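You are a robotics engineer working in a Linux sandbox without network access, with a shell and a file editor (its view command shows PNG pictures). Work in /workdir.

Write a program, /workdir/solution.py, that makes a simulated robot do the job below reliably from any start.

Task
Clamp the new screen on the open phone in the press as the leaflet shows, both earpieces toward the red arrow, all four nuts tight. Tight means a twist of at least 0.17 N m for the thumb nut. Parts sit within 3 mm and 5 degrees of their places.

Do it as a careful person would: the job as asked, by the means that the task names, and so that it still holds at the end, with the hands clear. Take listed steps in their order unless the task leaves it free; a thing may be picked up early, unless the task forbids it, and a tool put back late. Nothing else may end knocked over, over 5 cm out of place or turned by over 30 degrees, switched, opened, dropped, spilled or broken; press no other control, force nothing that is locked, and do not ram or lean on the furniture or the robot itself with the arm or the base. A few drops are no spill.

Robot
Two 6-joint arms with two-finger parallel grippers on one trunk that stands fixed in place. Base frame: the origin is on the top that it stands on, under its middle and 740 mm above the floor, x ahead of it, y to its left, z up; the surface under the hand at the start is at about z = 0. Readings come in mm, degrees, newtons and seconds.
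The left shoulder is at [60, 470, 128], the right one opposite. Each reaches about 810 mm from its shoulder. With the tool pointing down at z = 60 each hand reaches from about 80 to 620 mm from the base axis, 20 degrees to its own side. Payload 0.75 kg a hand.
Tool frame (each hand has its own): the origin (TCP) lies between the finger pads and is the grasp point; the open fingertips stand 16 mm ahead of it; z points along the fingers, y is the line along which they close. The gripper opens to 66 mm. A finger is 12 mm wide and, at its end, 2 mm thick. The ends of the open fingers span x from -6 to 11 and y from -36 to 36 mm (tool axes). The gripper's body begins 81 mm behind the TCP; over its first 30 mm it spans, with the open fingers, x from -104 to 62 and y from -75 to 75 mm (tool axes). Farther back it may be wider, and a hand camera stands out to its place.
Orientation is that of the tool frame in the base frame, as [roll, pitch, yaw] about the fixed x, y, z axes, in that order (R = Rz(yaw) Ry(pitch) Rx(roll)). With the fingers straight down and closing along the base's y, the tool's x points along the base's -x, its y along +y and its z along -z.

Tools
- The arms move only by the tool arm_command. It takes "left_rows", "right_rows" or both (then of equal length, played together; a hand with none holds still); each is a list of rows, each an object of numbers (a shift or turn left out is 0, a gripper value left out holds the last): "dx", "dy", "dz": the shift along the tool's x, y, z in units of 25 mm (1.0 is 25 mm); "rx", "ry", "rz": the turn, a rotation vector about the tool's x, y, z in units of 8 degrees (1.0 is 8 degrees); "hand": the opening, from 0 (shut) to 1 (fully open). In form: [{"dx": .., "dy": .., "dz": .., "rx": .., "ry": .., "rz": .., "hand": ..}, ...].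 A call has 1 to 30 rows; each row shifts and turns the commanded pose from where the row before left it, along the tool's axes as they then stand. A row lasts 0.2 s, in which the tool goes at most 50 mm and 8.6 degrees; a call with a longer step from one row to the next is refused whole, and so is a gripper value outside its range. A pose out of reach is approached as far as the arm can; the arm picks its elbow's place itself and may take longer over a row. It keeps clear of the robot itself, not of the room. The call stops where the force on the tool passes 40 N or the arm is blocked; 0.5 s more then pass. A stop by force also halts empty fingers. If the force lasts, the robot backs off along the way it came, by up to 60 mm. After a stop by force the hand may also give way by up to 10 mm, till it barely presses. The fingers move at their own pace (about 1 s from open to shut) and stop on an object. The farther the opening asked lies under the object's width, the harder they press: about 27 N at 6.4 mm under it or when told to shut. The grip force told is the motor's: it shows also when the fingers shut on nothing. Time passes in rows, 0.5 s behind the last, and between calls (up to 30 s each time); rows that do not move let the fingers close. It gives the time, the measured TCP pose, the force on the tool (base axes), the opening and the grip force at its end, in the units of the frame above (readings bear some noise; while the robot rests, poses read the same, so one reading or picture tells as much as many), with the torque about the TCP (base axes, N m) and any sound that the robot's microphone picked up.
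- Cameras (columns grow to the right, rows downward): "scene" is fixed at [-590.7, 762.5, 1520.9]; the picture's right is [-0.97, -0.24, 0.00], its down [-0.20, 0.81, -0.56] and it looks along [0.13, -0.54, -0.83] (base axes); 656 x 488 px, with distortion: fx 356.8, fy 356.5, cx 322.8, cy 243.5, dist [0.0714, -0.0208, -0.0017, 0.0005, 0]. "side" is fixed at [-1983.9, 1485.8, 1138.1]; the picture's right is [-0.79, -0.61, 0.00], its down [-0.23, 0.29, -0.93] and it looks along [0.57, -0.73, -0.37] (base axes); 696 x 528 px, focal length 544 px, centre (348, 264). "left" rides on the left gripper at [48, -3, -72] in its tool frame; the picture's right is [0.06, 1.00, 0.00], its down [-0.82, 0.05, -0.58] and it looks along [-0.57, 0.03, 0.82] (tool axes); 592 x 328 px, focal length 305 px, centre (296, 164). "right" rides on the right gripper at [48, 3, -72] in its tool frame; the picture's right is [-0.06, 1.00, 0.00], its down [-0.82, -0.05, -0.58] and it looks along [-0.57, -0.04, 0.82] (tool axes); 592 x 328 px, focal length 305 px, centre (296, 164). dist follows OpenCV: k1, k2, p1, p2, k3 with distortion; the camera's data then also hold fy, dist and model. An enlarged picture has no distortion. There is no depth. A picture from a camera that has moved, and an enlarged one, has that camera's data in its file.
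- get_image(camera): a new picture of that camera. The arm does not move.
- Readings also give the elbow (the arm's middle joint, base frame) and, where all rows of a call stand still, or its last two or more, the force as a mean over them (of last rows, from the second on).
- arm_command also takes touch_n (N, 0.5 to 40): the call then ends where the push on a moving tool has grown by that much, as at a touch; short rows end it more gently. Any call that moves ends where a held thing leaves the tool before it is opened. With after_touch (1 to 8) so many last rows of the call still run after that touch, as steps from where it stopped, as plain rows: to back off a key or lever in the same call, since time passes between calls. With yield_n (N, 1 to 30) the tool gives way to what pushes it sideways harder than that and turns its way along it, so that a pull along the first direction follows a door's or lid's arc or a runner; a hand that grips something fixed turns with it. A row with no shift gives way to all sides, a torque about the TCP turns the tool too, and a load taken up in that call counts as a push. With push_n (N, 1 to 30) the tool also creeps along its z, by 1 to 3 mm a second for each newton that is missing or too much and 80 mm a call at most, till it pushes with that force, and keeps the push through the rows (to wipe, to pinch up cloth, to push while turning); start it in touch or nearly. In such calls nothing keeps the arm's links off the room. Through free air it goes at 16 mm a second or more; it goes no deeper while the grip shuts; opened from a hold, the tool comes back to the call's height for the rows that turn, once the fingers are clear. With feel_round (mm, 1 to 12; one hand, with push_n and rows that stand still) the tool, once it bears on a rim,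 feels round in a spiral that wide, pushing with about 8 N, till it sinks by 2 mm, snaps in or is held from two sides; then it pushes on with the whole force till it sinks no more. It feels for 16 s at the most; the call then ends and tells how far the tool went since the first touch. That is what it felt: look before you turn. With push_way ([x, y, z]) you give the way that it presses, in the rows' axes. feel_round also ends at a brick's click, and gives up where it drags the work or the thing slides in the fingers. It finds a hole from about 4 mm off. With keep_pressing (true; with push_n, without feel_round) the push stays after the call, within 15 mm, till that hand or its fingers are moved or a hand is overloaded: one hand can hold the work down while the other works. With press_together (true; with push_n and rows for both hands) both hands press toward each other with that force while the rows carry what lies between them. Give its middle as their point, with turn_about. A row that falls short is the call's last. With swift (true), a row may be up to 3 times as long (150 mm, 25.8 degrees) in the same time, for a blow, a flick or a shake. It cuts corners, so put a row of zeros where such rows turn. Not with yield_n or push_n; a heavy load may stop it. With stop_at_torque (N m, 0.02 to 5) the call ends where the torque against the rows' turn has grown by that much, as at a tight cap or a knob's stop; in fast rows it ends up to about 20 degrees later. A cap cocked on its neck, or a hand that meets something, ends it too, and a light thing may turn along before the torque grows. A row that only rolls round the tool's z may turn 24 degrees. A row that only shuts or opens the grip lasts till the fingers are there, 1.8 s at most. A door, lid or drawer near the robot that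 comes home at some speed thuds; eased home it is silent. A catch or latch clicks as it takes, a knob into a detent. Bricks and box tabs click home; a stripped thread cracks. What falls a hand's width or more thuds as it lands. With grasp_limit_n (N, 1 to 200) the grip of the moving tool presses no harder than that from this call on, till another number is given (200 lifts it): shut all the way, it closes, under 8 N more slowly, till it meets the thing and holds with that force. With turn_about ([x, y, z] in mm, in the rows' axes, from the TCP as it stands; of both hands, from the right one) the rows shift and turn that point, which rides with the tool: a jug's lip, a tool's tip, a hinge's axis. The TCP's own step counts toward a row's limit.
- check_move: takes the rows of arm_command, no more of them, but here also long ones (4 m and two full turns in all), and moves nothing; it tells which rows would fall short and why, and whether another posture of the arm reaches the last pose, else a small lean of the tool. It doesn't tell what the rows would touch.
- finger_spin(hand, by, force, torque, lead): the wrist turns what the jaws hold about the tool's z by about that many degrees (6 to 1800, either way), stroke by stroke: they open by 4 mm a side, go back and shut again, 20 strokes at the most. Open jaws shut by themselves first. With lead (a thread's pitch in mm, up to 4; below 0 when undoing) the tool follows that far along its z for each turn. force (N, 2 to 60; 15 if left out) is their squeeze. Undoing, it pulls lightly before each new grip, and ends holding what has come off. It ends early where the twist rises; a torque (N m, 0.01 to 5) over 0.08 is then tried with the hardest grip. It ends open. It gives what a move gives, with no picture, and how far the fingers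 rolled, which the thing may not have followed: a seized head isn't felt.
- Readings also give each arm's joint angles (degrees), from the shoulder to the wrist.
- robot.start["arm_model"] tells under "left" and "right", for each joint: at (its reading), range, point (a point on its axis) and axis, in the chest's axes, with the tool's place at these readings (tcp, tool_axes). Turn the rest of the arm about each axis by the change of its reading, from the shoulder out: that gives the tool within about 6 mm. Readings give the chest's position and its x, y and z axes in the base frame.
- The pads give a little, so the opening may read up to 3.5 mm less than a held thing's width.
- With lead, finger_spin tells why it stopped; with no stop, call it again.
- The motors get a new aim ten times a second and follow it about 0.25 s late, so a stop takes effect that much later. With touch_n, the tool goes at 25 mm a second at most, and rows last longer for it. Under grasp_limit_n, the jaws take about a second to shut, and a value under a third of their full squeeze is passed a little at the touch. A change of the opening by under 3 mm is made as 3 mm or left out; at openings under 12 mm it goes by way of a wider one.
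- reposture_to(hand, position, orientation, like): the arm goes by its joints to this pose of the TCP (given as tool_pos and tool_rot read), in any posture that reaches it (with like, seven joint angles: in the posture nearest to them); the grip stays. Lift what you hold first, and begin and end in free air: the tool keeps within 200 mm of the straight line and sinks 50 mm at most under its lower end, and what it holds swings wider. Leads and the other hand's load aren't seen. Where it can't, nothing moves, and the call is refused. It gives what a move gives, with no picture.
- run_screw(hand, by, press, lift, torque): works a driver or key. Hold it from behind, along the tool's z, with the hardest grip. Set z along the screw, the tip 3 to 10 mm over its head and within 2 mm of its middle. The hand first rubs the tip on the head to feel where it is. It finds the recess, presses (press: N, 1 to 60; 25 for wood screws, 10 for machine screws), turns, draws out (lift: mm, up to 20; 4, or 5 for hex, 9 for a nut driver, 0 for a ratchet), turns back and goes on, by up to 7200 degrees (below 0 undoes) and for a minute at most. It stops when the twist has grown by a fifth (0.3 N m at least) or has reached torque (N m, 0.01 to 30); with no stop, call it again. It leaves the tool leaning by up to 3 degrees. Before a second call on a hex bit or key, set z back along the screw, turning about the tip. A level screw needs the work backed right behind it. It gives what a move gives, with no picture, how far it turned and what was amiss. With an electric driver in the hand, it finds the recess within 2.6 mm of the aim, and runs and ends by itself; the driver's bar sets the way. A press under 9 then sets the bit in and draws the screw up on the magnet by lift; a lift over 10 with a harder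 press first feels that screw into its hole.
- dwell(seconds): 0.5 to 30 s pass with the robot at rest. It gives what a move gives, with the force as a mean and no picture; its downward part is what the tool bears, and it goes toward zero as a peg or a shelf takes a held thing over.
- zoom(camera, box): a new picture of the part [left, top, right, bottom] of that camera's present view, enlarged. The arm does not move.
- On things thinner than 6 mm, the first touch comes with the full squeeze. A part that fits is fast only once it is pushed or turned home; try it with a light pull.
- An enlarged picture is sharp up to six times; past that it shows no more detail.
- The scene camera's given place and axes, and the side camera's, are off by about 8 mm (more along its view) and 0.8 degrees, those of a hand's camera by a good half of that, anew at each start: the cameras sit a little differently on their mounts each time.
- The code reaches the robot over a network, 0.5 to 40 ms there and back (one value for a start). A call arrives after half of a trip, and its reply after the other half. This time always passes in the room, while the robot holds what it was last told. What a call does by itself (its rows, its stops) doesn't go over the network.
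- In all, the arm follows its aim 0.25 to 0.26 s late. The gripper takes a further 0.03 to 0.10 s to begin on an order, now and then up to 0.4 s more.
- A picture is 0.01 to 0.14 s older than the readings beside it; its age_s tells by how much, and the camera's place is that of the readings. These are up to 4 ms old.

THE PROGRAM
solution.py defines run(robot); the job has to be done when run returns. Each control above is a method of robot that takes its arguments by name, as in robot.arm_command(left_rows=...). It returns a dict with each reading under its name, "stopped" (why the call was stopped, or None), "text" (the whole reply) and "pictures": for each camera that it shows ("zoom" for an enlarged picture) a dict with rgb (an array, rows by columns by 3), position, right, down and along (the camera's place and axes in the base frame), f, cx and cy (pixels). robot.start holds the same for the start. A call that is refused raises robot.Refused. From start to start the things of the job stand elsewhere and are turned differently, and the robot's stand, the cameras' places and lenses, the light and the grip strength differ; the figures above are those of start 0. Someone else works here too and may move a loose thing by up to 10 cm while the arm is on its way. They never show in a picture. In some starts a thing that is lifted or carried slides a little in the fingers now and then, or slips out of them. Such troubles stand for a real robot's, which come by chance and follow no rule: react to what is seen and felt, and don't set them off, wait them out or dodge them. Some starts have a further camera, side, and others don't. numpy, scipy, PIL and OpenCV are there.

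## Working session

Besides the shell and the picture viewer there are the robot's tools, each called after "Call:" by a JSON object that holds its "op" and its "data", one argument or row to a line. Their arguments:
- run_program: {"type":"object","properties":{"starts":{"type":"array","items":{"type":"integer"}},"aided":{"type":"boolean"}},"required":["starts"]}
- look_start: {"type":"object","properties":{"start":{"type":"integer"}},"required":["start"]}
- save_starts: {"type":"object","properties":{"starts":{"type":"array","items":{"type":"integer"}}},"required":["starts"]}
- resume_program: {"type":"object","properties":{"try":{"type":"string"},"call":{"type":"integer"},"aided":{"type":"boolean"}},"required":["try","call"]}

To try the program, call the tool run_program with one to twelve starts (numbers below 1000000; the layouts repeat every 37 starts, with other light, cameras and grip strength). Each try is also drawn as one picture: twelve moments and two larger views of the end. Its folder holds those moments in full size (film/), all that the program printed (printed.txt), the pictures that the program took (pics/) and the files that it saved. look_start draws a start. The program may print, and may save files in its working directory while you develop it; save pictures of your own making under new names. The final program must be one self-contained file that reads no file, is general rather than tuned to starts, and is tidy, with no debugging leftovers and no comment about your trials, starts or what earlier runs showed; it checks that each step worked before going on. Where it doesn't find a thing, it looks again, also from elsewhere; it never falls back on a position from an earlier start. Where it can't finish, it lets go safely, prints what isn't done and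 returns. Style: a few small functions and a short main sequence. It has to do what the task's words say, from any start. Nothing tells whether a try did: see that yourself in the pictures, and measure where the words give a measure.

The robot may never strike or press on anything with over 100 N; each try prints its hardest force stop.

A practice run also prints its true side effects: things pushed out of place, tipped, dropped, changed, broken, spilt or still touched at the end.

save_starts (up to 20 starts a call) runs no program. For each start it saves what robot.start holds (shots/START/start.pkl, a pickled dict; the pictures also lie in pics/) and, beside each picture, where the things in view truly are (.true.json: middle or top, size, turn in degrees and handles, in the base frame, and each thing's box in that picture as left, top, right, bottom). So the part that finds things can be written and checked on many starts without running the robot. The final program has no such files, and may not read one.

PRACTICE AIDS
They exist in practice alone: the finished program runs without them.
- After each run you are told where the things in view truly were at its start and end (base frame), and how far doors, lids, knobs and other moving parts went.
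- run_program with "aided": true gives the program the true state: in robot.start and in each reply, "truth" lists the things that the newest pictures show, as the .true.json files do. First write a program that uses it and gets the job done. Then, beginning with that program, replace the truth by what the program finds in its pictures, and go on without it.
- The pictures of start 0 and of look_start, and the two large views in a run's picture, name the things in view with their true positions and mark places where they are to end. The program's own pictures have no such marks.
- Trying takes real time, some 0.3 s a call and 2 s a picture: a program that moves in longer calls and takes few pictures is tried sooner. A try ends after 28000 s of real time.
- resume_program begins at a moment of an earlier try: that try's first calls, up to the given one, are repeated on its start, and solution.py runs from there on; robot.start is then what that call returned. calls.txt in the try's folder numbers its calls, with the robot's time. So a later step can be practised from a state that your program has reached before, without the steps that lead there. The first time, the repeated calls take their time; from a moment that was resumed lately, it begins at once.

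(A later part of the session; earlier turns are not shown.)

View /tmp/chk.png

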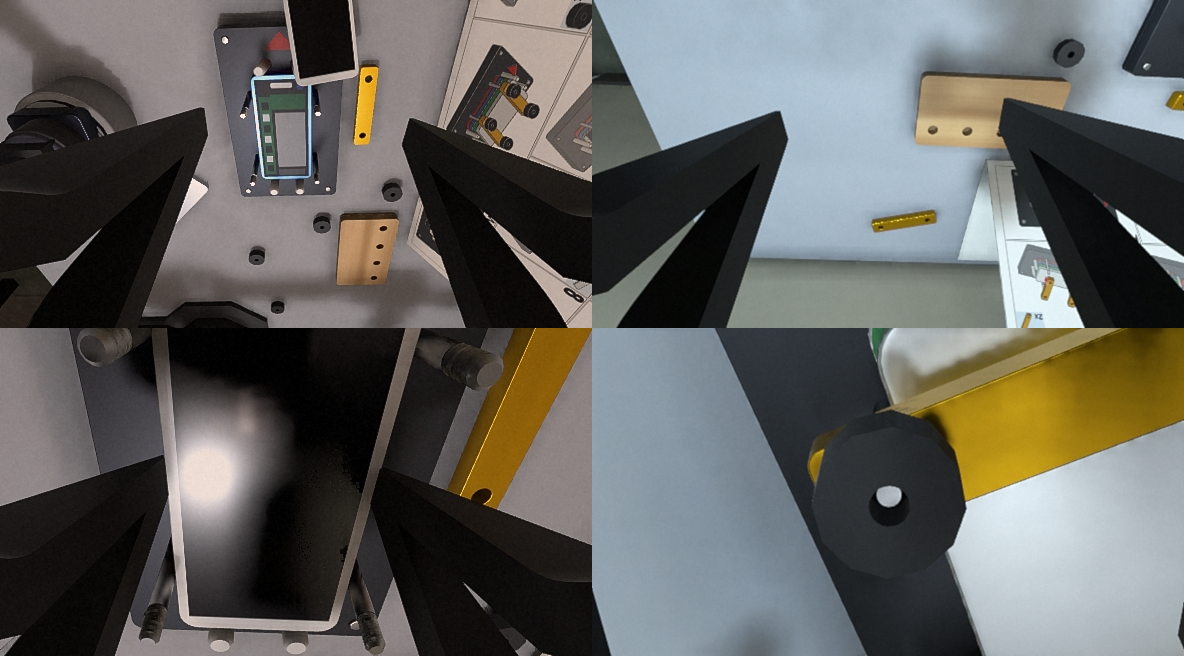

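Call:
{"op": "run_program", "data": {
  "starts": [76,77,78,79,80,81,82,83,84,87,88,89],
  "aided": false
}}

```text
start 76: the program ran to its end; ended at 2564 s after 2696 calls; force stops 3, the hardest at 40 N; side effects: none; picture: runs/034_start76/film.png
truly, at the start (base frame, mm): press bed middle [439.0, 272.0, 17.0], turned -2.0 degrees; open phone middle [330.0, 163.0, 18.0], turned -91.0 degrees; new screen middle [408.0, 164.0, 15.0], turned -90.0 degrees; press pad middle [486.0, 164.0, 18.0], turned -90.0 degrees; pressure plate middle [210.0, -110.0, 4.0], turned -174.0 degrees; guide pin middle [498.0, -224.0, 26.0], turned 90.0 degrees; guide pin middle [498.0, -262.0, 26.0], turned 90.0 degrees; guide pin middle [498.0, -300.0, 26.0], turned 90.0 degrees; clamp bar middle [297.0, -334.0, 5.0], turned 157.0 degrees; clamp bar middle [366.0, -190.0, 5.0], turned 119.0 degrees; thumb nut middle [206.0, -236.0, 7.0], turned -147.0 degrees; thumb nut middle [167.0, -124.0, 15.0], turned -163.0 degrees; thumb nut middle [410.0, -445.0, 7.0], turned 12.0 degrees; thumb nut middle [360.0, -324.0, 7.0], turned -94.0 degrees; leaflet middle [637.0, -56.0, 133.0], turned -90.0 degrees
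truly, at the end (base frame, mm): press bed middle [368.0, -56.0, 21.0], turned 90.0 degrees; open phone middle [369.0, -56.0, 29.0], turned -90.0 degrees; new screen middle [369.0, -59.0, 34.0], turned -90.0 degrees; press pad middle [368.0, -59.0, 40.0], turned -90.0 degrees; pressure plate middle [368.0, -56.0, 48.0], turned -90.0 degrees; clamp bar middle [367.0, -17.0, 57.0], turned 90.0 degrees; clamp bar middle [369.0, -95.0, 56.0], turned 90.0 degrees; thumb nut middle [335.0, -94.0, 68.0], turned 48.0 degrees; thumb nut middle [401.0, -94.0, 68.0], turned 11.0 degrees; thumb nut middle [401.0, -18.0, 68.0], turned -106.0 degrees; thumb nut middle [335.0, -18.0, 68.0], turned 135.0 degrees

start 77: the program ran to its end; ended at 2654 s after 2747 calls; force stops 0; side effects: none; picture: runs/034_start77/film.png
truly, at the start (base frame, mm): press bed middle [408.0, 374.0, 18.0], turned 0.0 degrees; open phone middle [330.0, 264.0, 18.0], turned -90.0 degrees; new screen middle [408.0, 264.0, 15.0], turned -90.0 degrees; press pad middle [486.0, 264.0, 18.0], turned -90.0 degrees; pressure plate middle [185.0, 43.0, 4.0], turned -106.0 degrees; guide pin middle [498.0, -124.0, 26.0], turned 90.0 degrees; guide pin middle [498.0, -162.0, 26.0], turned 90.0 degrees; guide pin middle [498.0, -200.0, 26.0], turned 90.0 degrees; guide pin middle [498.0, -238.0, 26.0], turned 90.0 degrees; clamp bar middle [242.0, -295.0, 5.0], turned -175.0 degrees; clamp bar middle [445.0, -34.0, 5.0], turned 5.0 degrees; thumb nut middle [323.0, -220.0, 7.0], turned 130.0 degrees; thumb nut middle [428.0, -286.0, 7.0], turned 32.0 degrees; thumb nut middle [480.0, -332.0, 7.0], turned -125.0 degrees; thumb nut middle [194.0, 54.0, 15.0], turned 166.0 degrees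; leaflet middle [633.0, 66.0, 133.0], turned -90.0 degrees
truly, at the end (base frame, mm): press bed middle [368.0, 44.0, 21.0], turned -90.0 degrees; open phone middle [368.0, 44.0, 29.0], turned -90.0 degrees; new screen middle [368.0, 43.0, 34.0], turned -89.0 degrees; press pad middle [367.0, 43.0, 40.0], turned -90.0 degrees; pressure plate middle [368.0, 43.0, 48.0], turned -91.0 degrees; guide pin middle [353.0, 111.0, 28.0], turned 119.0 degrees; guide pin middle [383.0, 111.0, 28.0], turned 90.0 degrees; guide pin middle [353.0, -23.0, 28.0], turned 90.0 degrees; guide pin middle [383.0, -23.0, 28.0], turned 90.0 degrees; clamp bar middle [368.0, 81.0, 57.0], turned -90.0 degrees; clamp bar middle [368.0, 6.0, 57.0], turned -90.0 degrees; thumb nut middle [335.0, 6.0, 68.0], turned -38.0 degrees; thumb nut middle [335.0, 82.0, 68.0], turned -80.0 degrees; thumb nut middle [401.0, 6.0, 68.0], turned 149.0 degrees; thumb nut middle [401.0, 82.0, 68.0], turned 18.0 degrees

start 78: the program ran to its end; ended at 2690 s after 2709 calls; force stops 0; side effects: none; picture: runs/034_start78/film.png
truly, at the start (base frame, mm): press bed middle [308.0, 374.0, 18.0], turned 0.0 degrees; open phone middle [230.0, 264.0, 18.0], turned -90.0 degrees; new screen middle [308.0, 264.0, 15.0], turned -90.0 degrees; press pad middle [386.0, 264.0, 18.0], turned -90.0 degrees; pressure plate middle [219.0, -127.0, 4.0], turned -85.0 degrees; guide pin middle [398.0, -124.0, 26.0], turned 90.0 degrees; guide pin middle [398.0, -162.0, 26.0], turned 90.0 degrees; guide pin middle [398.0, -200.0, 26.0], turned 90.0 degrees; guide pin middle [398.0, -238.0, 26.0], turned 90.0 degrees; clamp bar middle [167.0, -313.0, 5.0], turned -7.0 degrees; clamp bar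 middle [447.0, -311.0, 5.0], turned -46.0 degrees; thumb nut middle [103.0, -91.0, 7.0], turned 25.0 degrees; thumb nut middle [344.0, 70.0, 7.0], turned -26.0 degrees; thumb nut middle [130.0, -207.0, 7.0], turned -160.0 degrees; thumb nut middle [302.0, -322.0, 7.0], turned 173.0 degrees; leaflet middle [531.0, 56.0, 133.0], turned -89.0 degrees
truly, at the end (base frame, mm): press bed middle [268.0, 43.0, 21.0], turned -90.0 degrees; open phone middle [268.0, 43.0, 29.0], turned -90.0 degrees; new screen middle [268.0, 43.0, 35.0], turned -90.0 degrees; press pad middle [267.0, 42.0, 40.0], turned -90.0 degrees; pressure plate middle [268.0, 44.0, 48.0], turned -90.0 degrees; guide pin middle [283.0, 111.0, 28.0], turned 119.0 degrees; guide pin middle [254.0, 111.0, 28.0], turned 90.0 degrees; guide pin middle [282.0, -23.0, 28.0], turned 102.0 degrees; guide pin middle [254.0, -23.0, 28.0], turned 140.0 degrees; clamp bar middle [268.0, 5.0, 57.0], turned -90.0 degrees; clamp bar middle [268.0, 83.0, 57.0], turned 90.0 degrees; thumb nut middle [301.0, 6.0, 69.0], turned -16.0 degrees; thumb nut middle [235.0, 6.0, 69.0], turned 54.0 degrees; thumb nut middle [235.0, 82.0, 69.0], turned 101.0 degrees; thumb nut middle [301.0, 82.0, 69.0], turned 153.0 degrees

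start 79: the program ran to its end; ended at 3101 s after 3201 calls; force stops 0; side effects: none; picture: runs/034_start79/film.png
truly, at the start (base frame, mm): press bed middle [258.0, 274.0, 18.0], turned 0.0 degrees; open phone middle [182.0, 168.0, 18.0], turned -90.0 degrees; new screen middle [258.0, 164.0, 15.0], turned -90.0 degrees; press pad middle [336.0, 164.0, 18.0], turned -90.0 degrees; pressure plate middle [115.0, -218.0, 4.0], turned -59.0 degrees; guide pin middle [348.0, -224.0, 26.0], turned 90.0 degrees; guide pin middle [348.0, -262.0, 26.0], turned 90.0 degrees; guide pin middle [348.0, -300.0, 26.0], turned 90.0 degrees; guide pin middle [348.0, -338.0, 26.0], turned 90.0 degrees; clamp bar middle [398.0, -401.0, 5.0], turned 6.0 degrees; clamp bar middle [245.0, -468.0, 5.0], turned 44.0 degrees; thumb nut middle [289.0, 13.0, 10.0], turned -27.0 degrees; thumb nut middle [322.0, -77.0, 7.0], turned -72.0 degrees; leaflet middle [487.0, -56.0, 133.0], turned -90.0 degrees
truly, at the end (base frame, mm): press bed middle [218.0, -57.0, 21.0], turned -91.0 degrees; open phone middle [218.0, -57.0, 29.0], turned -89.0 degrees; new screen middle [218.0, -59.0, 35.0], turned -88.0 degrees; press pad middle [217.0, -58.0, 40.0], turned -90.0 degrees; pressure plate middle [218.0, -58.0, 48.0], turned -91.0 degrees; clamp bar middle [217.0, -95.0, 57.0], turned 90.0 degrees; clamp bar middle [219.0, -19.0, 57.0], turned 90.0 degrees; thumb nut middle [251.0, -18.0, 69.0], turned 62.0 degrees; thumb nut middle [251.0, -94.0, 69.0], turned -111.0 degrees; thumb nut middle [185.0, -18.0, 68.0], turned 152.0 degrees; thumb nut middle [185.0, -94.0, 69.0], turned 133.0 degrees

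start 80: the program ran to its end; ended at 2490 s after 2614 calls; force stops 0; side effects: none; picture: runs/034_start80/film.png
truly, at the start (base frame, mm): press bed middle [258.0, 274.0, 18.0], turned 0.0 degrees; open phone middle [180.0, 164.0, 18.0], turned -90.0 degrees; new screen middle [258.0, 164.0, 15.0], turned -90.0 degrees; press pad middle [336.0, 164.0, 18.0], turned -90.0 degrees; pressure plate middle [185.0, -240.0, 4.0], turned 118.0 degrees; guide pin middle [348.0, -224.0, 26.0], turned 90.0 degrees; guide pin middle [348.0, -262.0, 26.0], turned 90.0 degrees; guide pin middle [348.0, -300.0, 26.0], turned 90.0 degrees; guide pin middle [348.0, -338.0, 26.0], turned 90.0 degrees; clamp bar middle [333.0, -37.0, 5.0], turned -42.0 degrees; clamp bar middle [182.0, -368.0, 5.0], turned 103.0 degrees; thumb nut middle [327.0, -440.0, 7.0], turned 105.0 degrees; thumb nut middle [363.0, -45.0, 7.0], turned -170.0 degrees; leaflet middle [487.0, -56.0, 133.0], turned -90.0 degrees
truly, at the end (base frame, mm): press bed middle [219.0, -56.0, 21.0], turned -90.0 degrees; open phone middle [218.0, -56.0, 29.0], turned -90.0 degrees; new screen middle [217.0, -59.0, 34.0], turned -90.0 degrees; press pad middle [218.0, -59.0, 40.0], turned -90.0 degrees; pressure plate middle [218.0, -57.0, 48.0], turned 90.0 degrees; guide pin middle [204.0, 11.0, 28.0], turned 120.0 degrees; clamp bar middle [218.0, -94.0, 56.0], turned -90.0 degrees; clamp bar middle [219.0, -18.0, 57.0], turned 90.0 degrees; thumb nut middle [251.0, -94.0, 68.0], turned 24.0 degrees; thumb nut middle [251.0, -18.0, 68.0], turned -38.0 degrees; thumb nut middle [185.0, -18.0, 68.0], turned 37.0 degrees

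start 81: the program ran to its end; ended at 2508 s after 2508 calls; force stops 1, the hardest at 40 N; side effects: none; picture: runs/034_start81/film.png
truly, at the start (base frame, mm): press bed middle [380.0, 379.0, 17.0], turned 4.0 degrees; open phone middle [330.0, 264.0, 18.0], turned -90.0 degrees; new screen middle [412.0, 261.0, 15.0], turned -90.0 degrees; press pad middle [486.0, 264.0, 18.0], turned -90.0 degrees; pressure plate middle [162.0, -16.0, 4.0], turned 34.0 degrees; guide pin middle [498.0, -124.0, 26.0], turned 90.0 degrees; guide pin middle [498.0, -162.0, 26.0], turned 90.0 degrees; guide pin middle [498.0, -200.0, 26.0], turned 90.0 degrees; guide pin middle [498.0, -238.0, 26.0], turned 90.0 degrees; clamp bar middle [232.0, -312.0, 5.0], turned 65.0 degrees; clamp bar middle [440.0, -340.0, 5.0], turned 70.0 degrees; thumb nut middle [454.0, 32.0, 7.0], turned 106.0 degrees; thumb nut middle [287.0, -222.0, 7.0], turned 63.0 degrees; thumb nut middle [361.0, -263.0, 7.0], turned 75.0 degrees; thumb nut middle [455.0, -168.0, 21.0], turned -60.0 degrees; leaflet middle [618.0, -29.0, 133.0], turned -89.0 degrees
truly, at the end (base frame, mm): press bed middle [368.0, 43.0, 21.0], turned -90.0 degrees; open phone middle [369.0, 43.0, 29.0], turned -90.0 degrees; new screen middle [368.0, 43.0, 35.0], turned -89.0 degrees; press pad middle [368.0, 43.0, 40.0], turned -90.0 degrees; pressure plate middle [368.0, 44.0, 48.0], turned 90.0 degrees; guide pin middle [354.0, 111.0, 28.0], turned 60.0 degrees; guide pin middle [383.0, 111.0, 28.0], turned 90.0 degrees; guide pin middle [354.0, -23.0, 28.0], turned 50.0 degrees; guide pin middle [383.0, -23.0, 28.0], turned 51.0 degrees; clamp bar middle [369.0, 6.0, 57.0], turned 91.0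 degrees; clamp bar middle [368.0, 81.0, 57.0], turned -90.0 degrees; thumb nut middle [401.0, 82.0, 69.0], turned -55.0 degrees; thumb nut middle [335.0, 82.0, 69.0], turned -47.0 degrees; thumb nut middle [401.0, 6.0, 69.0], turned 95.0 degrees; thumb nut middle [335.0, 6.0, 69.0], turned -99.0 degrees

start 82: the program ran to its end; ended at 2755 s after 2813 calls; force stops 0; side effects: none; picture: runs/034_start82/film.png
truly, at the start (base frame, mm): press bed middle [405.0, 273.0, 18.0], turned 1.0 degrees; open phone middle [330.0, 164.0, 18.0], turned -90.0 degrees; new screen middle [408.0, 164.0, 15.0], turned -90.0 degrees; press pad middle [486.0, 164.0, 18.0], turned -90.0 degrees; pressure plate middle [366.0, -257.0, 4.0], turned -108.0 degrees; guide pin middle [498.0, -224.0, 26.0], turned 90.0 degrees; clamp bar middle [177.0, -176.0, 5.0], turned 119.0 degrees; clamp bar middle [301.0, -504.0, 5.0], turned -48.0 degrees; thumb nut middle [204.0, -303.0, 7.0], turned 107.0 degrees; thumb nut middle [496.0, -35.0, 7.0], turned -104.0 degrees; thumb nut middle [291.0, -4.0, 7.0], turned 51.0 degrees; leaflet middle [637.0, -56.0, 133.0], turned -90.0 degrees
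truly, at the end (base frame, mm): press bed middle [369.0, -56.0, 21.0], turned 90.0 degrees; open phone middle [368.0, -56.0, 29.0], turned -90.0 degrees; new screen middle [368.0, -59.0, 34.0], turned -90.0 degrees; press pad middle [368.0, -58.0, 40.0], turned -90.0 degrees; pressure plate middle [369.0, -56.0, 48.0], turned -90.0 degrees; clamp bar middle [369.0, -95.0, 56.0], turned 90.0 degrees; clamp bar middle [369.0, -19.0, 56.0], turned -90.0 degrees; thumb nut middle [335.0, -94.0, 68.0], turned -72.0 degrees; thumb nut middle [401.0, -18.0, 68.0], turned 101.0 degrees; thumb nut middle [401.0, -94.0, 68.0], turned -81.0 degrees; thumb nut middle [335.0, -18.0, 68.0], turned -169.0 degrees

start 83: the program ran to its end; ended at 2802 s after 2903 calls; force stops 0; side effects: none; picture: runs/034_start83/film.png
truly, at the start (base frame, mm): press bed middle [258.0, 324.0, 18.0], turned 0.0 degrees; open phone middle [180.0, 214.0, 18.0], turned -90.0 degrees; new screen middle [258.0, 214.0, 15.0], turned -90.0 degrees; press pad middle [336.0, 214.0, 18.0], turned -90.0 degrees; pressure plate middle [62.0, -115.0, 4.0], turned -86.0 degrees; guide pin middle [348.0, -174.0, 26.0], turned 90.0 degrees; guide pin middle [348.0, -212.0, 26.0], turned 90.0 degrees; guide pin middle [348.0, -250.0, 26.0], turned 90.0 degrees; guide pin middle [348.0, -288.0, 26.0], turned 90.0 degrees; clamp bar middle [209.0, -458.0, 5.0], turned -128.0 degrees; thumb nut middle [328.0, -364.0, 7.0], turned 169.0 degrees; thumb nut middle [137.0, -165.0, 7.0], turned 62.0 degrees; leaflet middle [482.0, -30.0, 133.0], turned -90.0 degrees
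truly, at the end (base frame, mm): press bed middle [219.0, -7.0, 21.0], turned -90.0 degrees; open phone middle [219.0, -7.0, 29.0], turned -90.0 degrees; new screen middle [218.0, -7.0, 35.0], turned -89.0 degrees; press pad middle [218.0, -6.0, 40.0], turned -89.0 degrees; pressure plate middle [217.0, -6.0, 48.0], turned -90.0 degrees; guide pin middle [204.0, 61.0, 28.0], turned 90.0 degrees; guide pin middle [232.0, 61.0, 28.0], turned 120.0 degrees; clamp bar middle [218.0, 33.0, 57.0], turned -90.0 degrees; clamp bar middle [217.0, -44.0, 57.0], turned -90.0 degrees; thumb nut middle [185.0, 32.0, 69.0], turned -133.0 degrees; thumb nut middle [251.0, -44.0, 69.0], turned -137.0 degrees; thumb nut middle [251.0, 32.0, 69.0], turned 89.0 degrees; thumb nut middle [185.0, -44.0, 69.0], turned 4.0 degrees

start 84: the program ran to its end; ended at 2261 s after 2367 calls; force stops 0; side effects: none; picture: runs/034_start84/film.png
truly, at the start (base frame, mm): press bed middle [312.0, 283.0, 18.0], turned 0.0 degrees; open phone middle [230.0, 164.0, 18.0], turned -90.0 degrees; new screen middle [308.0, 167.0, 15.0], turned -92.0 degrees; press pad middle [386.0, 164.0, 18.0], turned -90.0 degrees; pressure plate middle [198.0, -352.0, 4.0], turned -3.0 degrees; guide pin middle [398.0, -224.0, 26.0], turned 90.0 degrees; guide pin middle [398.0, -262.0, 26.0], turned 90.0 degrees; guide pin middle [398.0, -300.0, 26.0], turned 90.0 degrees; guide pin middle [398.0, -338.0, 26.0], turned 90.0 degrees; clamp bar middle [141.0, -76.0, 5.0], turned 50.0 degrees; thumb nut middle [173.0, -255.0, 7.0], turned 138.0 degrees; thumb nut middle [296.0, -182.0, 7.0], turned -162.0 degrees; thumb nut middle [226.0, -337.0, 15.0], turned 167.0 degrees;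 thumb nut middle [307.0, -420.0, 7.0], turned 50.0 degrees; leaflet middle [537.0, -56.0, 133.0], turned -90.0 degrees
truly, at the end (base frame, mm): press bed middle [268.0, -56.0, 21.0], turned -90.0 degrees; open phone middle [268.0, -57.0, 29.0], turned -90.0 degrees; new screen middle [268.0, -58.0, 34.0], turned -90.0 degrees; press pad middle [268.0, -59.0, 40.0], turned -90.0 degrees; pressure plate middle [267.0, -55.0, 48.0], turned 90.0 degrees; guide pin middle [253.0, 11.0, 28.0], turned 120.0 degrees; guide pin middle [283.0, 11.0, 28.0], turned 150.0 degrees; clamp bar middle [268.0, -94.0, 57.0], turned -90.0 degrees; clamp bar middle [268.0, -18.0, 57.0], turned -90.0 degrees; thumb nut middle [301.0, -94.0, 68.0], turned -28.0 degrees; thumb nut middle [235.0, -18.0, 68.0], turned 47.0 degrees; thumb nut middle [235.0, -94.0, 69.0], turned 86.0 degrees; thumb nut middle [301.0, -18.0, 68.0], turned -54.0 degrees

start 87: the program ran to its end; ended at 3793 s after 3767 calls; force stops 0; side effects: none; picture: runs/034_start87/film.png
truly, at the start (base frame, mm): press bed middle [433.0, 279.0, 18.0], turned 5.0 degrees; open phone middle [328.0, 166.0, 18.0], turned -89.0 degrees; new screen middle [408.0, 164.0, 15.0], turned -90.0 degrees; press pad middle [486.0, 164.0, 18.0], turned -90.0 degrees; pressure plate middle [151.0, -77.0, 4.0], turned -156.0 degrees; guide pin middle [498.0, -224.0, 26.0], turned 90.0 degrees; guide pin middle [498.0, -262.0, 26.0], turned 90.0 degrees; guide pin middle [498.0, -300.0, 26.0], turned 90.0 degrees; clamp bar middle [293.0, -266.0, 5.0], turned 106.0 degrees; clamp bar middle [375.0, -352.0, 5.0], turned -114.0 degrees; thumb nut middle [349.0, -185.0, 7.0], turned -104.0 degrees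; thumb nut middle [176.0, -41.0, 15.0], turned -99.0 degrees; thumb nut middle [424.0, -173.0, 7.0], turned 85.0 degrees; thumb nut middle [291.0, -395.0, 7.0], turned 81.0 degrees; leaflet middle [630.0, -76.0, 133.0], turned -89.0 degrees
truly, at the end (base frame, mm): press bed middle [369.0, -56.0, 21.0], turned -90.0 degrees; open phone middle [368.0, -56.0, 29.0], turned -89.0 degrees; new screen middle [368.0, -58.0, 34.0], turned -89.0 degrees; press pad middle [369.0, -57.0, 40.0], turned -89.0 degrees; pressure plate middle [367.0, -56.0, 48.0], turned -90.0 degrees; guide pin middle [354.0, 11.0, 28.0], turned 119.0 degrees; guide pin middle [382.0, 11.0, 28.0], turned 90.0 degrees; clamp bar middle [367.0, -94.0, 56.0], turned 89.0 degrees; clamp bar middle [369.0, -19.0, 57.0], turned -90.0 degrees; thumb nut middle [335.0, -94.0, 68.0], turned 65.0 degrees; thumb nut middle [401.0, -94.0, 68.0], turned 89.0 degrees; thumb nut middle [401.0, -18.0, 69.0], turned 22.0 degrees; thumb nut middle [335.0, -18.0, 68.0], turned -44.0 degrees

start 88: the program ran to its end; ended at 2307 s after 2383 calls; force stops 0; side effects: none; picture: runs/034_start88/film.png
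truly, at the start (base frame, mm): press bed middle [258.0, 324.0, 18.0], turned 0.0 degrees; open phone middle [180.0, 218.0, 18.0], turned -92.0 degrees; new screen middle [258.0, 214.0, 15.0], turned -90.0 degrees; press pad middle [336.0, 214.0, 18.0], turned -90.0 degrees; pressure plate middle [171.0, -236.0, 4.0], turned 116.0 degrees; guide pin middle [348.0, -174.0, 26.0], turned 90.0 degrees; guide pin middle [348.0, -212.0, 26.0], turned 90.0 degrees; guide pin middle [348.0, -250.0, 26.0], turned 90.0 degrees; guide pin middle [348.0, -288.0, 26.0], turned 90.0 degrees; clamp bar middle [338.0, 67.0, 5.0], turned -17.0 degrees; clamp bar middle [193.0, -390.0, 5.0], turned -57.0 degrees; thumb nut middle [145.0, 74.0, 7.0], turned -126.0 degrees; thumb nut middle [140.0, -213.0, 15.0], turned -100.0 degrees; thumb nut middle [299.0, -57.0, 7.0], turned -160.0 degrees; thumb nut middle [187.0, -392.0, 17.0], turned 141.0 degrees; leaflet middle [479.0, -1.0, 133.0], turned -90.0 degrees
truly, at the end (base frame, mm): press bed middle [219.0, -7.0, 21.0], turned -90.0 degrees; open phone middle [218.0, -7.0, 29.0], turned -89.0 degrees; new screen middle [219.0, -7.0, 35.0], turned -90.0 degrees; press pad middle [218.0, -6.0, 40.0], turned -90.0 degrees; pressure plate middle [217.0, -5.0, 48.0], turned 90.0 degrees; guide pin middle [233.0, 61.0, 28.0], turned 120.0 degrees; clamp bar middle [218.0, 31.0, 57.0], turned 90.0 degrees; clamp bar middle [219.0, -43.0, 57.0], turned -90.0 degrees; thumb nut middle [251.0, -44.0, 69.0], turned -127.0 degrees; thumb nut middle [185.0, 32.0, 69.0], turned 129.0 degrees; thumb nut middle [185.0, -44.0, 69.0], turned 178.0 degrees

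start 89: the program ran to its end; ended at 2147 s after 2283 calls; force stops 0; side effects: none; picture: runs/034_start89/film.png
truly, at the start (base frame, mm): press bed middle [207.0, 283.0, 18.0], turned -1.0 degrees; open phone middle [130.0, 164.0, 18.0], turned -90.0 degrees; new screen middle [208.0, 164.0, 15.0], turned -90.0 degrees; press pad middle [286.0, 164.0, 18.0], turned -90.0 degrees; pressure plate middle [46.0, -291.0, 4.0], turned -25.0 degrees; clamp bar middle [287.0, -85.0, 5.0], turned 0.0 degrees; clamp bar middle [38.0, -169.0, 5.0], turned -104.0 degrees; thumb nut middle [193.0, -390.0, 7.0], turned 90.0 degrees; thumb nut middle [144.0, -186.0, 7.0], turned 150.0 degrees; thumb nut middle [255.0, 24.0, 7.0], turned -84.0 degrees; thumb nut middle [308.0, -433.0, 7.0], turned -85.0 degrees; leaflet middle [437.0, -56.0, 133.0], turned -90.0 degrees
truly, at the end (base frame, mm): press bed middle [168.0, -57.0, 21.0], turned -90.0 degrees; open phone middle [168.0, -58.0, 29.0], turned -90.0 degrees; new screen middle [168.0, -57.0, 35.0], turned -90.0 degrees; press pad middle [168.0, -56.0, 40.0], turned -90.0 degrees; pressure plate middle [168.0, -56.0, 48.0], turned -89.0 degrees; clamp bar middle [168.0, -95.0, 57.0], turned -90.0 degrees; clamp bar middle [167.0, -18.0, 57.0], turned 90.0 degrees; thumb nut middle [135.0, -18.0, 69.0], turned -8.0 degrees; thumb nut middle [135.0, -94.0, 69.0], turned 79.0 degrees; thumb nut middle [201.0, -18.0, 69.0], turned -113.0 degrees; thumb nut middle [201.0, -94.0, 69.0], turned -41.0 degrees
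```

```bash
cd /workdir/runs; ls 034_start76 034_start76/film | head -50 | tr '\n' ' '; echo; for d in 034_start76 034_start79 034_start80 034_start82 034_start84 034_start87 034_start77 034_start78 034_start81 034_start83 034_start88 034_start89 032_start61 032_start64 032_start73 032_start63; do echo "== $d"; grep -B1 -E "^DONE (bed|phone|screen|pad|pressure)" $d/out.txt | grep sits | cut -c1-90; grep -c TROUBLE $d/out.txt; done
```

```text
034_start76: calls.txt film film.png log.pkl out.txt pics printed.txt solution.py  034_start76/film: 00_0s.png 01_56s.png 02_158s.png 03_243s.png 04_372s.png 05_700s.png 06_863s.png 07_1180s.png 08_1451s.png 09_1783s.png 10_2429s.png 11_2564s.png 
== 034_start76
  sits bed [ 0.3 -0.2 -0.5  0.1 -0.   0.1]
  sits phone [-0.4 -0.9 -1.  -0.1 -0.1  0.3]
  sits screen [-0.8  0.1  0.2  0.   0.1 -0. ]
  sits pad [-2.2 -0.4  0.1 -0.  -0.1  0.2]
  sits pressure plate [ 1.5 -0.2 -1.6 -0.5 -0.9 -0. ]
1
== 034_start79
  sits bed [ 1.2  0.3  0.5 -0.  -0.  -0. ]
  sits phone [-0.5  0.1 -1.  -0.1  0.1 -0. ]
  sits screen [-1.1 -0.9  0.6 -0.1 -0.2  0.2]
  sits pad [-0.9  0.3  0.4  0.  -0.2 -0.1]
  sits pressure plate [ 0.5 -0.5 -1.2 -0.2 -0.8  0.1]
1
== 034_start80
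  sits bed [ 0.3  0.  -0.1  0.1 -0.  -0.1]
  sits phone [-0.7  0.1 -1.1  0.   0.1 -0.1]
  sits screen [ 0.2  0.   1.  -0.1 -0.1  0.1]
  sits pad [-1.2  0.3  0.1  0.   0.1 -0.1]
  sits pressure plate [ 1.1 -0.1 -2.   0.2 -0.8  0.3]
0
== 034_start82
  sits bed [ 0.6 -0.7 -0.4 -0.  -0.1  0. ]
  sits phone [-0.6 -0.4 -0.9 -0.  -0.1 -0.1]
  sits screen [-1.4 -0.6  0.1 -0.1  0.   0.3]
  sits pad [-1.6 -0.1  0.1 -0.1  0.   0.2]
  sits pressure plate [ 1.7 -1.1 -2.2 -0.2 -0.8  0.1]
0
== 034_start84
  sits bed [ 0.1 -0.3 -0.   0.  -0.1 -0.2]
  sits phone [-1.1 -0.2 -1.2 -0.2  0.   0.1]
  sits screen [-0.8 -0.4  0.4 -0.1 -0.1 -0.1]
  sits pad [-2.4 -0.3  0.2 -0.2  0.2 -0. ]
  sits pressure plate [-1.4  0.1 -1.7 -0.1  0.7 -0. ]
0
== 034_start87
  sits bed [ 1.   1.1 -0.2  0.1 -0.1  0. ]
  sits phone [-0.1 -0.7 -0.8 -0.1 -0.1  0.3]
  sits screen [-0.8 -1.   0.5 -0.1 -0.1  0. ]
  sits pad [-1.6 -0.9  0.3 -0.2 -0.1  0.1]
  sits pressure plate [ 1.7 -0.5 -1.6 -0.1 -0.8  0.1]
0
== 034_start77
  sits bed [ 0.1  0.1 -0.3 -0.   0.   0. ]
  sits phone [-0.2 -0.2 -1.4 -0.   0.1 -0.1]
  sits screen [-0.7 -1.   0.7 -0.1 -0.1 -0. ]
  sits pad [-0.4  0.3  0.2  0.1 -0.1 -0. ]
  sits pressure plate [-1.4  0.2 -1.9  0.1  0.3 -0.2]
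0
== 034_start78
  sits bed [-0.7 -0.4  0.1  0.1 -0.1 -0.3]
  sits phone [-0.3 -0.5 -1.1  0.1  0.  -0.1]
  sits screen [-0.5 -0.7  0.8 -0.  -0.3 -0.1]
  sits pad [-1.2 -0.2  0.3  0.1 -0.1 -0.2]
  sits pressure plate [ 0.2 -0.5 -2.4 -0.3 -0.8 -0.4]
2
== 034_start81
  sits bed [-0.8 -0.1  0.1 -0.1  0.2 -0.3]
  sits phone [-0.6 -0.6 -1.  -0.  -0.1 -0. ]
  sits screen [-1.  -0.2  0.8 -0.1 -0.2  0.2]
  sits pad [-0.9 -0.6  0.1  0.   0.1  0. ]
  sits pressure plate [-0.7 -0.6 -1.1  0.2 -0.3 -0.2]
0
== 034_start83
  sits bed [0.5 0.6 0.1 0.  0.1 0. ]
  sits phone [-0.6 -0.4 -1.1  0.1  0.   0. ]
  sits screen [-0.7 -0.   0.7 -0.1  0.  -0.2]
  sits pad [-0.5 -0.3  0.2 -0.   0.  -0.2]
  sits pressure plate [ 0.7 -0.7 -1.7 -0.1 -1.6 -0.4]
0
== 034_start88
  sits bed [ 0.4  0.6  0.1  0.  -0.2 -0.1]
  sits phone [-0.7 -0.4 -1.5 -0.   0.2  0.1]
  sits screen [-0.7 -0.2  0.2 -0.1 -0.2 -0.1]
  sits pad [-0.5  0.1  0.1  0.1  0.1  0.2]
  sits pressure plate [ 1.4  0.3 -1.7  0.1 -1.   0. ]
1
== 034_start89
  sits bed [-0.8  0.5  0.2 -0.   0.1 -0.1]
  sits phone [-0.8 -0.1 -1.1  0.   0.1 -0.1]
  sits screen [-1.2  0.2  0.6 -0.  -0.1 -0.1]
  sits pad [ 0.1 -0.1  0.4  0.  -0.1 -0.1]
  sits pressure plate [ 1.6  0.2 -0.9 -0.5  0.8  0.2]
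1
== 032_start61
  sits bed [-0.  -0.2 -0.3  0.   0.  -0.1]
  sits phone [-0.9 -0.4 -0.9 -0.   0.2 -0.3]
  sits screen [ 0.3 -0.8  0.8 -0.1 -0.2 -0. ]
  sits pad [-0.7 -0.1  0.4  0.1  0.1 -0.1]
  sits pressure plate [-1.2  0.6 -1.8 -0.1  1.1  0.3]
0
== 032_start64
  sits bed [-0.6 -0.4  0.1 -0.   0.  -0. ]
  sits phone [-0.2 -0.1 -1.2 -0.1  0.2  0.2]
  sits screen [-1.7 -0.5  0.6 -0.  -0.  -0. ]
  sits pad [-2.  -0.3  0.1  0.   0.2  0. ]
  sits pressure plate [ 1.6 -0.6 -1.8 -0.2 -1.1 -0. ]
0
== 032_start73
  sits bed [-0.5  0.8  0.3  0.   0.1 -0.3]
  sits phone [-0.5  0.4 -1.1 -0.   0.   0.1]
  sits screen [-1.6 -0.5  0.6 -0.1 -0.1  0.1]
  sits pad [-0.5 -0.3  0.2 -0.1  0.  -0. ]
  sits pressure plate [ 1.9  0.3 -2.3 -0.1 -0.3 -0.1]
0
== 032_start63
  sits bed [ 0.   0.4 -0.2  0.1  0.1  0. ]
  sits phone [-1.1 -0.7 -1.1 -0.   0.2 -0.1]
  sits screen [-1.9 -1.   0.3  0.   0.2  0. ]
  sits pad [-0.7  0.6  0.1 -0.1 -0.2  0.2]
  sits pressure plate [ 0.5 -0.5 -1.1 -0.2 -0.6  0.1]
5
```

```bash
cd /workdir/runs; grep -v "^FORCE\|TEXT" 034_start80/out.txt | awk '/PICK bed/{p=1} p{print} /DONE pressure/{exit}' | cut -c1-150
```

```text
PICK bed left 121.0
  refit bed [ 0.2  0.3 -0.2 -0.   0.2 -0.2] z 22.4 lean 0 1.0 1.0 91
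  sits bed [-329.8   40.4   -3.6    0.1    0.2   90. ]
  grip [ 1.  0. 10.  0. -0.  0.] 66 [-46.  -0. 131.   4.  49. -46.] [-75.  47.  54.   4.  80.  15.]
  refit bed [-0.3  0.  -0.  -0.1 -0.4  0.1] z 22.3 lean 0 1.0 1.0 166
   hover [ 0.33 -0.37  1.05] lag [-0.15 -0.07 -0.17  0.26  0.22 -0.4 ] bias [0. 0. 0. 0. 0. 0.]
   sink 5.0 [ 0.55 -0.37  1.23] [1.0, -0.4, 6.9]
   sink 0.0 [ 0.61 -0.82  0.97] [0.8, -0.6, 7.2]
  shut 55.4 [-0.14  1.14 -1.  ] 20.2
  hold [-0.8  0.1  0.4 -0.   0.2 -0.1] 1.0 57 opening 55.4
   hover [-0.98 -1.68  4.61] lag [-0.09 -0.39 -0.17 -0.13 -0.07 -0.35] bias [ 0.   -0.02 -0.14  0.    0.15  0.  ]
   hover [ 0.49  0.94 -2.  ] lag [0.06 0.18 0.05 0.04 0.11 0.01] bias [-0.08 -0.37 -0.3  -0.12  0.08 -0.31]
   hover [ 0.03 -0.22 -0.52] lag [-0.04  0.22 -0.31  0.09  0.21 -0.08] bias [-0.05 -0.28 -0.27 -0.1   0.14 -0.31]
   sink 4.5 [-0.13  0.01 -0.31] [1.2, -4.0, 5.2]
   sink 0.0 [-0.06 -0.33 -0.32] [-2.1, 2.6, 3.6]
  hold [-0.1  0.   0.   0.   0.1 -0. ] 1.0 57 opening 55.4
  gate 52.4 True [-0.13  0.26 47.59] [0. 0. 0.]
   sink 13.7 [0.25 0.18 0.79] [1.1, -1.2, 2.2]
   sink 6.9 [ 0.29 -0.13 -0.05] [-2.9, 7.2, 2.2]
   sink 0.0 [ 0.11  0.21 -1.52] [3.2, -15.0, 2.8]
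  hold [-0.2 -0.   0.  -0.   0.1 -0. ] 1.0 58 opening 55.4
  gate 32 True [ 0.62 -0.12 28.46] [0. 0. 0.]
   sink 24.4 [-0.27  0.25 -0.29] [0.1, 0.9, 3.0]
   sink 18.3 [-0.13 -0.2  -1.09] [0.9, -3.7, 5.8]
   sink 12.2 [ 0.27 -0.04  0.16] [0.7, -3.1, 4.6]
   sink 6.1 [-0.23  0.18  0.18] [0.6, -4.8, 5.3]
   sink 0.0 [-0.2   0.46 -2.05] [3.1, -10.0, 9.8]
  refit bed [ 0.3  0.  -0.1  0.1 -0.  -0.1] z 25.9 lean 0 1.0 1.0 71
  sits bed [ 0.3  0.  -0.1  0.1 -0.  -0.1]
DONE bed 387.7
PICK phone left 387.7
  refit phone [-0.1 -0.5 -1.3 -0.5  0.4  0.2] z 20.1 lean 1 0.76 0.76 185
  sits phone [219.6  37.7 -13.9  -0.5   0.3   0.1]
  grip [ -1.   0.  10.   0.  -0. 180.] 66 [-70.   8. 121.   4.  51.  20.] [-75.  46.  53.   4.  81.  15.]
  refit phone [ 0.1 -0.   0.6 -0.3  0.  -0. ] z 20.7 lean 1 0.76 0.72 324
   hover [ 0.    0.64 -0.33] lag [ 0.14  0.01  0.06 -0.21  0.06  0.29] bias [-0.05 -0.18 -0.2  -0.1   0.05 -0.31]
   sink 5.9 [ 0.42  0.65 -0.9 ] [-0.2, -2.0, 5.5]
   sink 0.0 [-0.08  1.11 -0.43] [1.0, -1.3, 7.2]
  shut 57.3 [ 0.21 -1.64  0.45] 20.9
  hold [-0.4  0.2 -0.9  0.5  0.1 -0. ] 0.83 128 opening 57.3
   hover [ 0.2  -0.51  2.55] lag [ 0.04 -0.06 -0.38 -0.08  0.27 -0.06] bias [-0.05 -0.15 -0.14 -0.1   0.07 -0.31]
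   hover [ 0.24 -0.17  2.03] lag [ 0.   -0.08 -0.23  0.04  0.2   0.1 ] bias [-0.02 -0.2  -0.48 -0.17  0.31 -0.36]
   hover [ 0.07  0.26 -3.18] lag [-0.04  0.17  0.29  0.12 -0.28  0.02] bias [-0.02 -0.24 -0.6  -0.15  0.41 -0.31]
   hover [-0.19  0.17  0.55] lag [-0.   -0.05 -0.01 -0.03  0.08 -0.01] bias [-0.04 -0.16 -0.46 -0.08  0.27 -0.3 ]
   sink 4.0 [-0.6   0.35 -2.79] [-1.5, 4.6, -2.4]
   sink 0.0 [0.55 0.09 0.46] [-0.8, 2.0, 2.0]
  hold [-0. -0.  0.  0.  0. -0.] 0.9 140 opening 57.3
  gate 44.4 True [ 0.16  0.24 38.82] [0. 0. 0.]
   sink 13.2 [ 0.28  0.14 -1.43] [4.8, -17.1, 2.7]
   sink 6.6 [ 0.16  0.67 -0.06] [-0.3, -5.6, 4.6]
   sink 0.0 [ 0.31 -0.08  0.32] [-0.2, 0.9, 3.3]
  hold [-0.   0.  -0.   0.1  0.1 -0. ] 0.91 142 opening 57.3
  gate 24.0 True [ 0.32  0.31 17.66] [0. 0. 0.]
   sink 13.1 [ 0.38  0.35 -0.18] [2.2, -4.9, 4.6]
   sink 6.6 [ 0.12  0.1  -0.33] [1.3, -4.4, 4.9]
   sink 0.0 [-0.08  0.85 -1.4 ] [0.9, -5.8, 7.1]
  refit phone [-0.7  0.1 -1.1  0.   0.1 -0.1] z 32.9 lean 0 0.88 0.88 154
  sits phone [-0.7  0.1 -1.1  0.   0.1 -0.1]
DONE phone 440.8
PICK screen left 440.8
  refit screen [ 0.1 -0.   0.6  0.  -0.3 -0. ] z 17.6 lean 0 0.9 0.9 194
  sits screen [220.  -40.3 -19.    0.   -0.3   0. ]
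  grip [ -1.   0.  13.   0.  -0. 180.] 66 [-59.  13. 112.   4.  55.  31.] [-75.  46.  52.   4.  82.  15.]
  refit screen [-0.   0.  -0.2  0.1  0.  -0. ] z 17.4 lean 0 0.9 0.9 328
   hover [-0.15  0.86 -1.04] lag [-0.03  0.    0.24  0.18 -0.21  0.09] bias [-0.04 -0.19 -0.25 -0.08  0.17 -0.3 ]
   sink 0.0 [-0.34  0.51 -0.81] [1.5, -1.5, 7.0]
  shut 56.9 [ 0.46 -0.61  0.82] 20.8
  hold [-0.   0.1  0.2 -0.1 -0.2  0.1] 0.9 122 opening 56.9
   hover [-0.28 -0.03  0.03] lag [ 0.02 -0.05  0.09 -0.14 -0.06 -0.1 ] bias [-0.04 -0.2  -0.18 -0.08  0.09 -0.3 ]
   sink 4.2 [ 0.94 -0.41 -0.03] [3.4, -18.7, 4.5]
   sink 0.0 [-0.33  0.21  1.81] [-4.6, 17.2, -2.3]
  hold [-0.1 -0.   0.  -0.1  0.   0. ] 0.94 127 opening 56.9
  gate 36.4 True [-0.67 -0.65 29.48] [0. 0. 0.]
   sink 12.3 [-0.48  0.17 -1.47] [7.4, -30.3, 0.7]
   sink 6.2 [-0.15 -0.39  0.08] [0.8, -2.1, 4.1]
   sink 0.0 [ 0.35 -0.05  1.47] [-2.9, 9.4, 1.2]
  hold [ 0.1  0.  -0.   0.  -0.  -0. ] 0.98 132 opening 56.9
  gate 16.0 True [0.52 0.4  9.25] [0. 0. 0.]
   sink 5.6 [-0.02  0.1  -0.89] [-0.2, -0.2, 4.2]
   sink 0.0 [-0.08  0.26 -2.12] [3.4, -13.4, 11.8]
  refit screen [ 0.2  0.   1.  -0.1 -0.1  0.1] z 37.6 lean 0 0.86 0.86 121
  sits screen [ 0.2  0.   1.  -0.1 -0.1  0.1]
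DONE screen 482.3
PICK pad left 482.3
  refit pad [ 0.7  0.1  1.1 -0.4 -0.8  0.1] z 23.2 lean 1 1.0 1.0 98
  sits pad [ 220.4 -117.9  -21.4   -0.5   -0.8    0.1]
  grip [  0.  -0.  10.  13.  -0. 180.] 66 [-47.  17. 106.  -2.  51.  46.] [-74.  39.  65.   1.  69.  17.]
  refit pad [-0.1 -0.3 -0.4 -0.4  0.6  0.1] z 22.8 lean 1 0.87 0.78 150
   hover [-0.61  0.11 -0.19] lag [-0.   -0.    0.04 -0.12  0.07  0.05] bias [-0.04 -0.1  -0.29 -0.08  0.17 -0.3 ]
   sink 5.7 [-0.72 -0.11 -0.29] [1.6, -1.5, 5.7]
   sink 0.0 [-0.68 -0.14  0.02] [2.7, -1.3, 6.1]
  shut 55.2 [ 0.76  0.36 -0.04] 20.4
  hold [ 0.2  0.1  0.1  0.9 -0.2  0. ] 0.98 56 opening 55.2
   hover [ 0.39 -0.4   1.48] lag [ 0.04 -0.24  0.17 -0.04 -0.27 -0.04] bias [-0.04 -0.11 -0.25 -0.08  0.17 -0.3 ]
   hover [-0.27 -0.21  0.63] lag [-0.08  0.22 -0.54  0.13  0.55 -0.05] bias [ 0.   -0.33 -0.1  -0.12 -0.07 -0.34]
   sink 3.9 [ 0.37  0.28 -0.62] [-0.4, 1.7, 3.5]
   sink 0.0 [ 0.05 -0.    0.58] [1.1, -5.3, 5.0]
  hold [-0.2  0.   0.1  0.1  0.1 -0. ] 1.0 58 opening 55.2
  gate 33.8 True [-0.04 -0.32 27.46] [0. 0. 0.]
   sink 12.8 [ 0.73 -0.14 -1.12] [0.6, -4.0, 5.3]
   sink 6.4 [ 0.13  0.21 -1.39] [1.0, -3.6, 6.4]
   sink 0.0 [ 0.37  0.13 -0.07] [0.6, -1.8, 6.0]
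  hold [-0.2 -0.   0.  -0.   0.1  0. ] 0.98 57 opening 55.2
  gate 13.399999999999999 True [-0.49  0.15  7.9 ] [0. 0. 0.]
   sink 5.0 [-0.13  0.08  0.22] [1.3, -6.2, 5.1]
   sink 0.0 [-0.14  0.65 -1.88] [2.5, -7.9, 9.5]
  refit pad [-1.2  0.3  0.1  0.   0.1 -0.1] z 44.7 lean 0 1.0 1.0 69
  sits pad [-1.2  0.3  0.1  0.   0.1 -0.1]
DONE pad 528.4
PICK pressure plate right 332.8
  refit pressure plate [ 1.4 -0.5 -1.5 -0.1  0.   0.1] z 5.8 lean 0 0.98 0.98 90
  sits pressure plate [-183.1   33.1  -46.8   -0.2   -0.    28. ]
  grip [ 1.  0. 13.  0. -0.  0.] 66 [ 59.  -3. 137.   7.  45. -59.] [ 67.  21.  92.   7.  67. -23.]
  refit pressure plate [-1.  -0.1  0.7 -0.3 -0.8 -0.2] z 6.5 lean 1 0.78 0.62 130
   hover [0.67 0.24 0.96] lag [-0.21 -0.05 -0.19  0.18  0.26 -0.23] bias [ 0.04 -0.1  -0.03 -0.11  0.1  -0.2 ]
   sink 0.0 [0.23 0.53 0.69] [-0.2, 2.6, 7.4]
  shut 57.5 [-0.27 -0.32 -0.59] 20.2
  hold [ 0.2  0.  -1.1 -0.4  0.7  0.3] 0.93 55 opening 57.5
   hover [-0.03  0.29  1.45] lag [ 0.02 -0.09 -0.15 -0.02  0.18  0.13] bias [ 0.04 -0.13 -0.05 -0.11  0.1  -0.2 ]
   hover [0.02 0.12 0.63] lag [-0.03 -0.18  0.15  0.07 -0.21  0.  ] bias [ 0.07 -0.21 -0.19 -0.13  0.27 -0.09]
   sink 3.9 [0.54 1.03 0.94] [-1.6, -2.5, 2.7]
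   sink 0.0 [ 0.33 -0.04 -0.55] [0.4, 1.7, 4.8]
  hold [-0.1  0.1 -0.   0.   0.1 -0. ] 0.88 52 opening 57.5
  gate 25.799999999999997 True [ 0.22  0.43 21.27] [0. 0. 0.]
   sink 13.9 [-0.37  0.03  0.37] [0.9, 3.1, 4.8]
   sink 6.9 [-0.18  0.4   0.08] [1.5, 2.7, 4.8]
   sink 0.0 [-0.25  0.21  0.13] [1.2, 2.0, 3.8]
  hold [-0.3  0.   0.1 -0.   0.  -0.1] 0.95 57 opening 57.5
  gate 5.399999999999999 True [ 0.07 -0.02  0.15] [0. 0. 0.]
   sink 0.0 [-0.2  -0.59 -1.44] [-1.5, -3.3, 4.5]
  refit pressure plate [ 1.1 -0.1 -2.   0.2 -0.8  0.3] z 50.6 lean 1 0.99 0.99 72
  sits pressure plate [ 1.1 -0.1 -2.   0.2 -0.8  0.3]
DONE pressure plate 581.3
```

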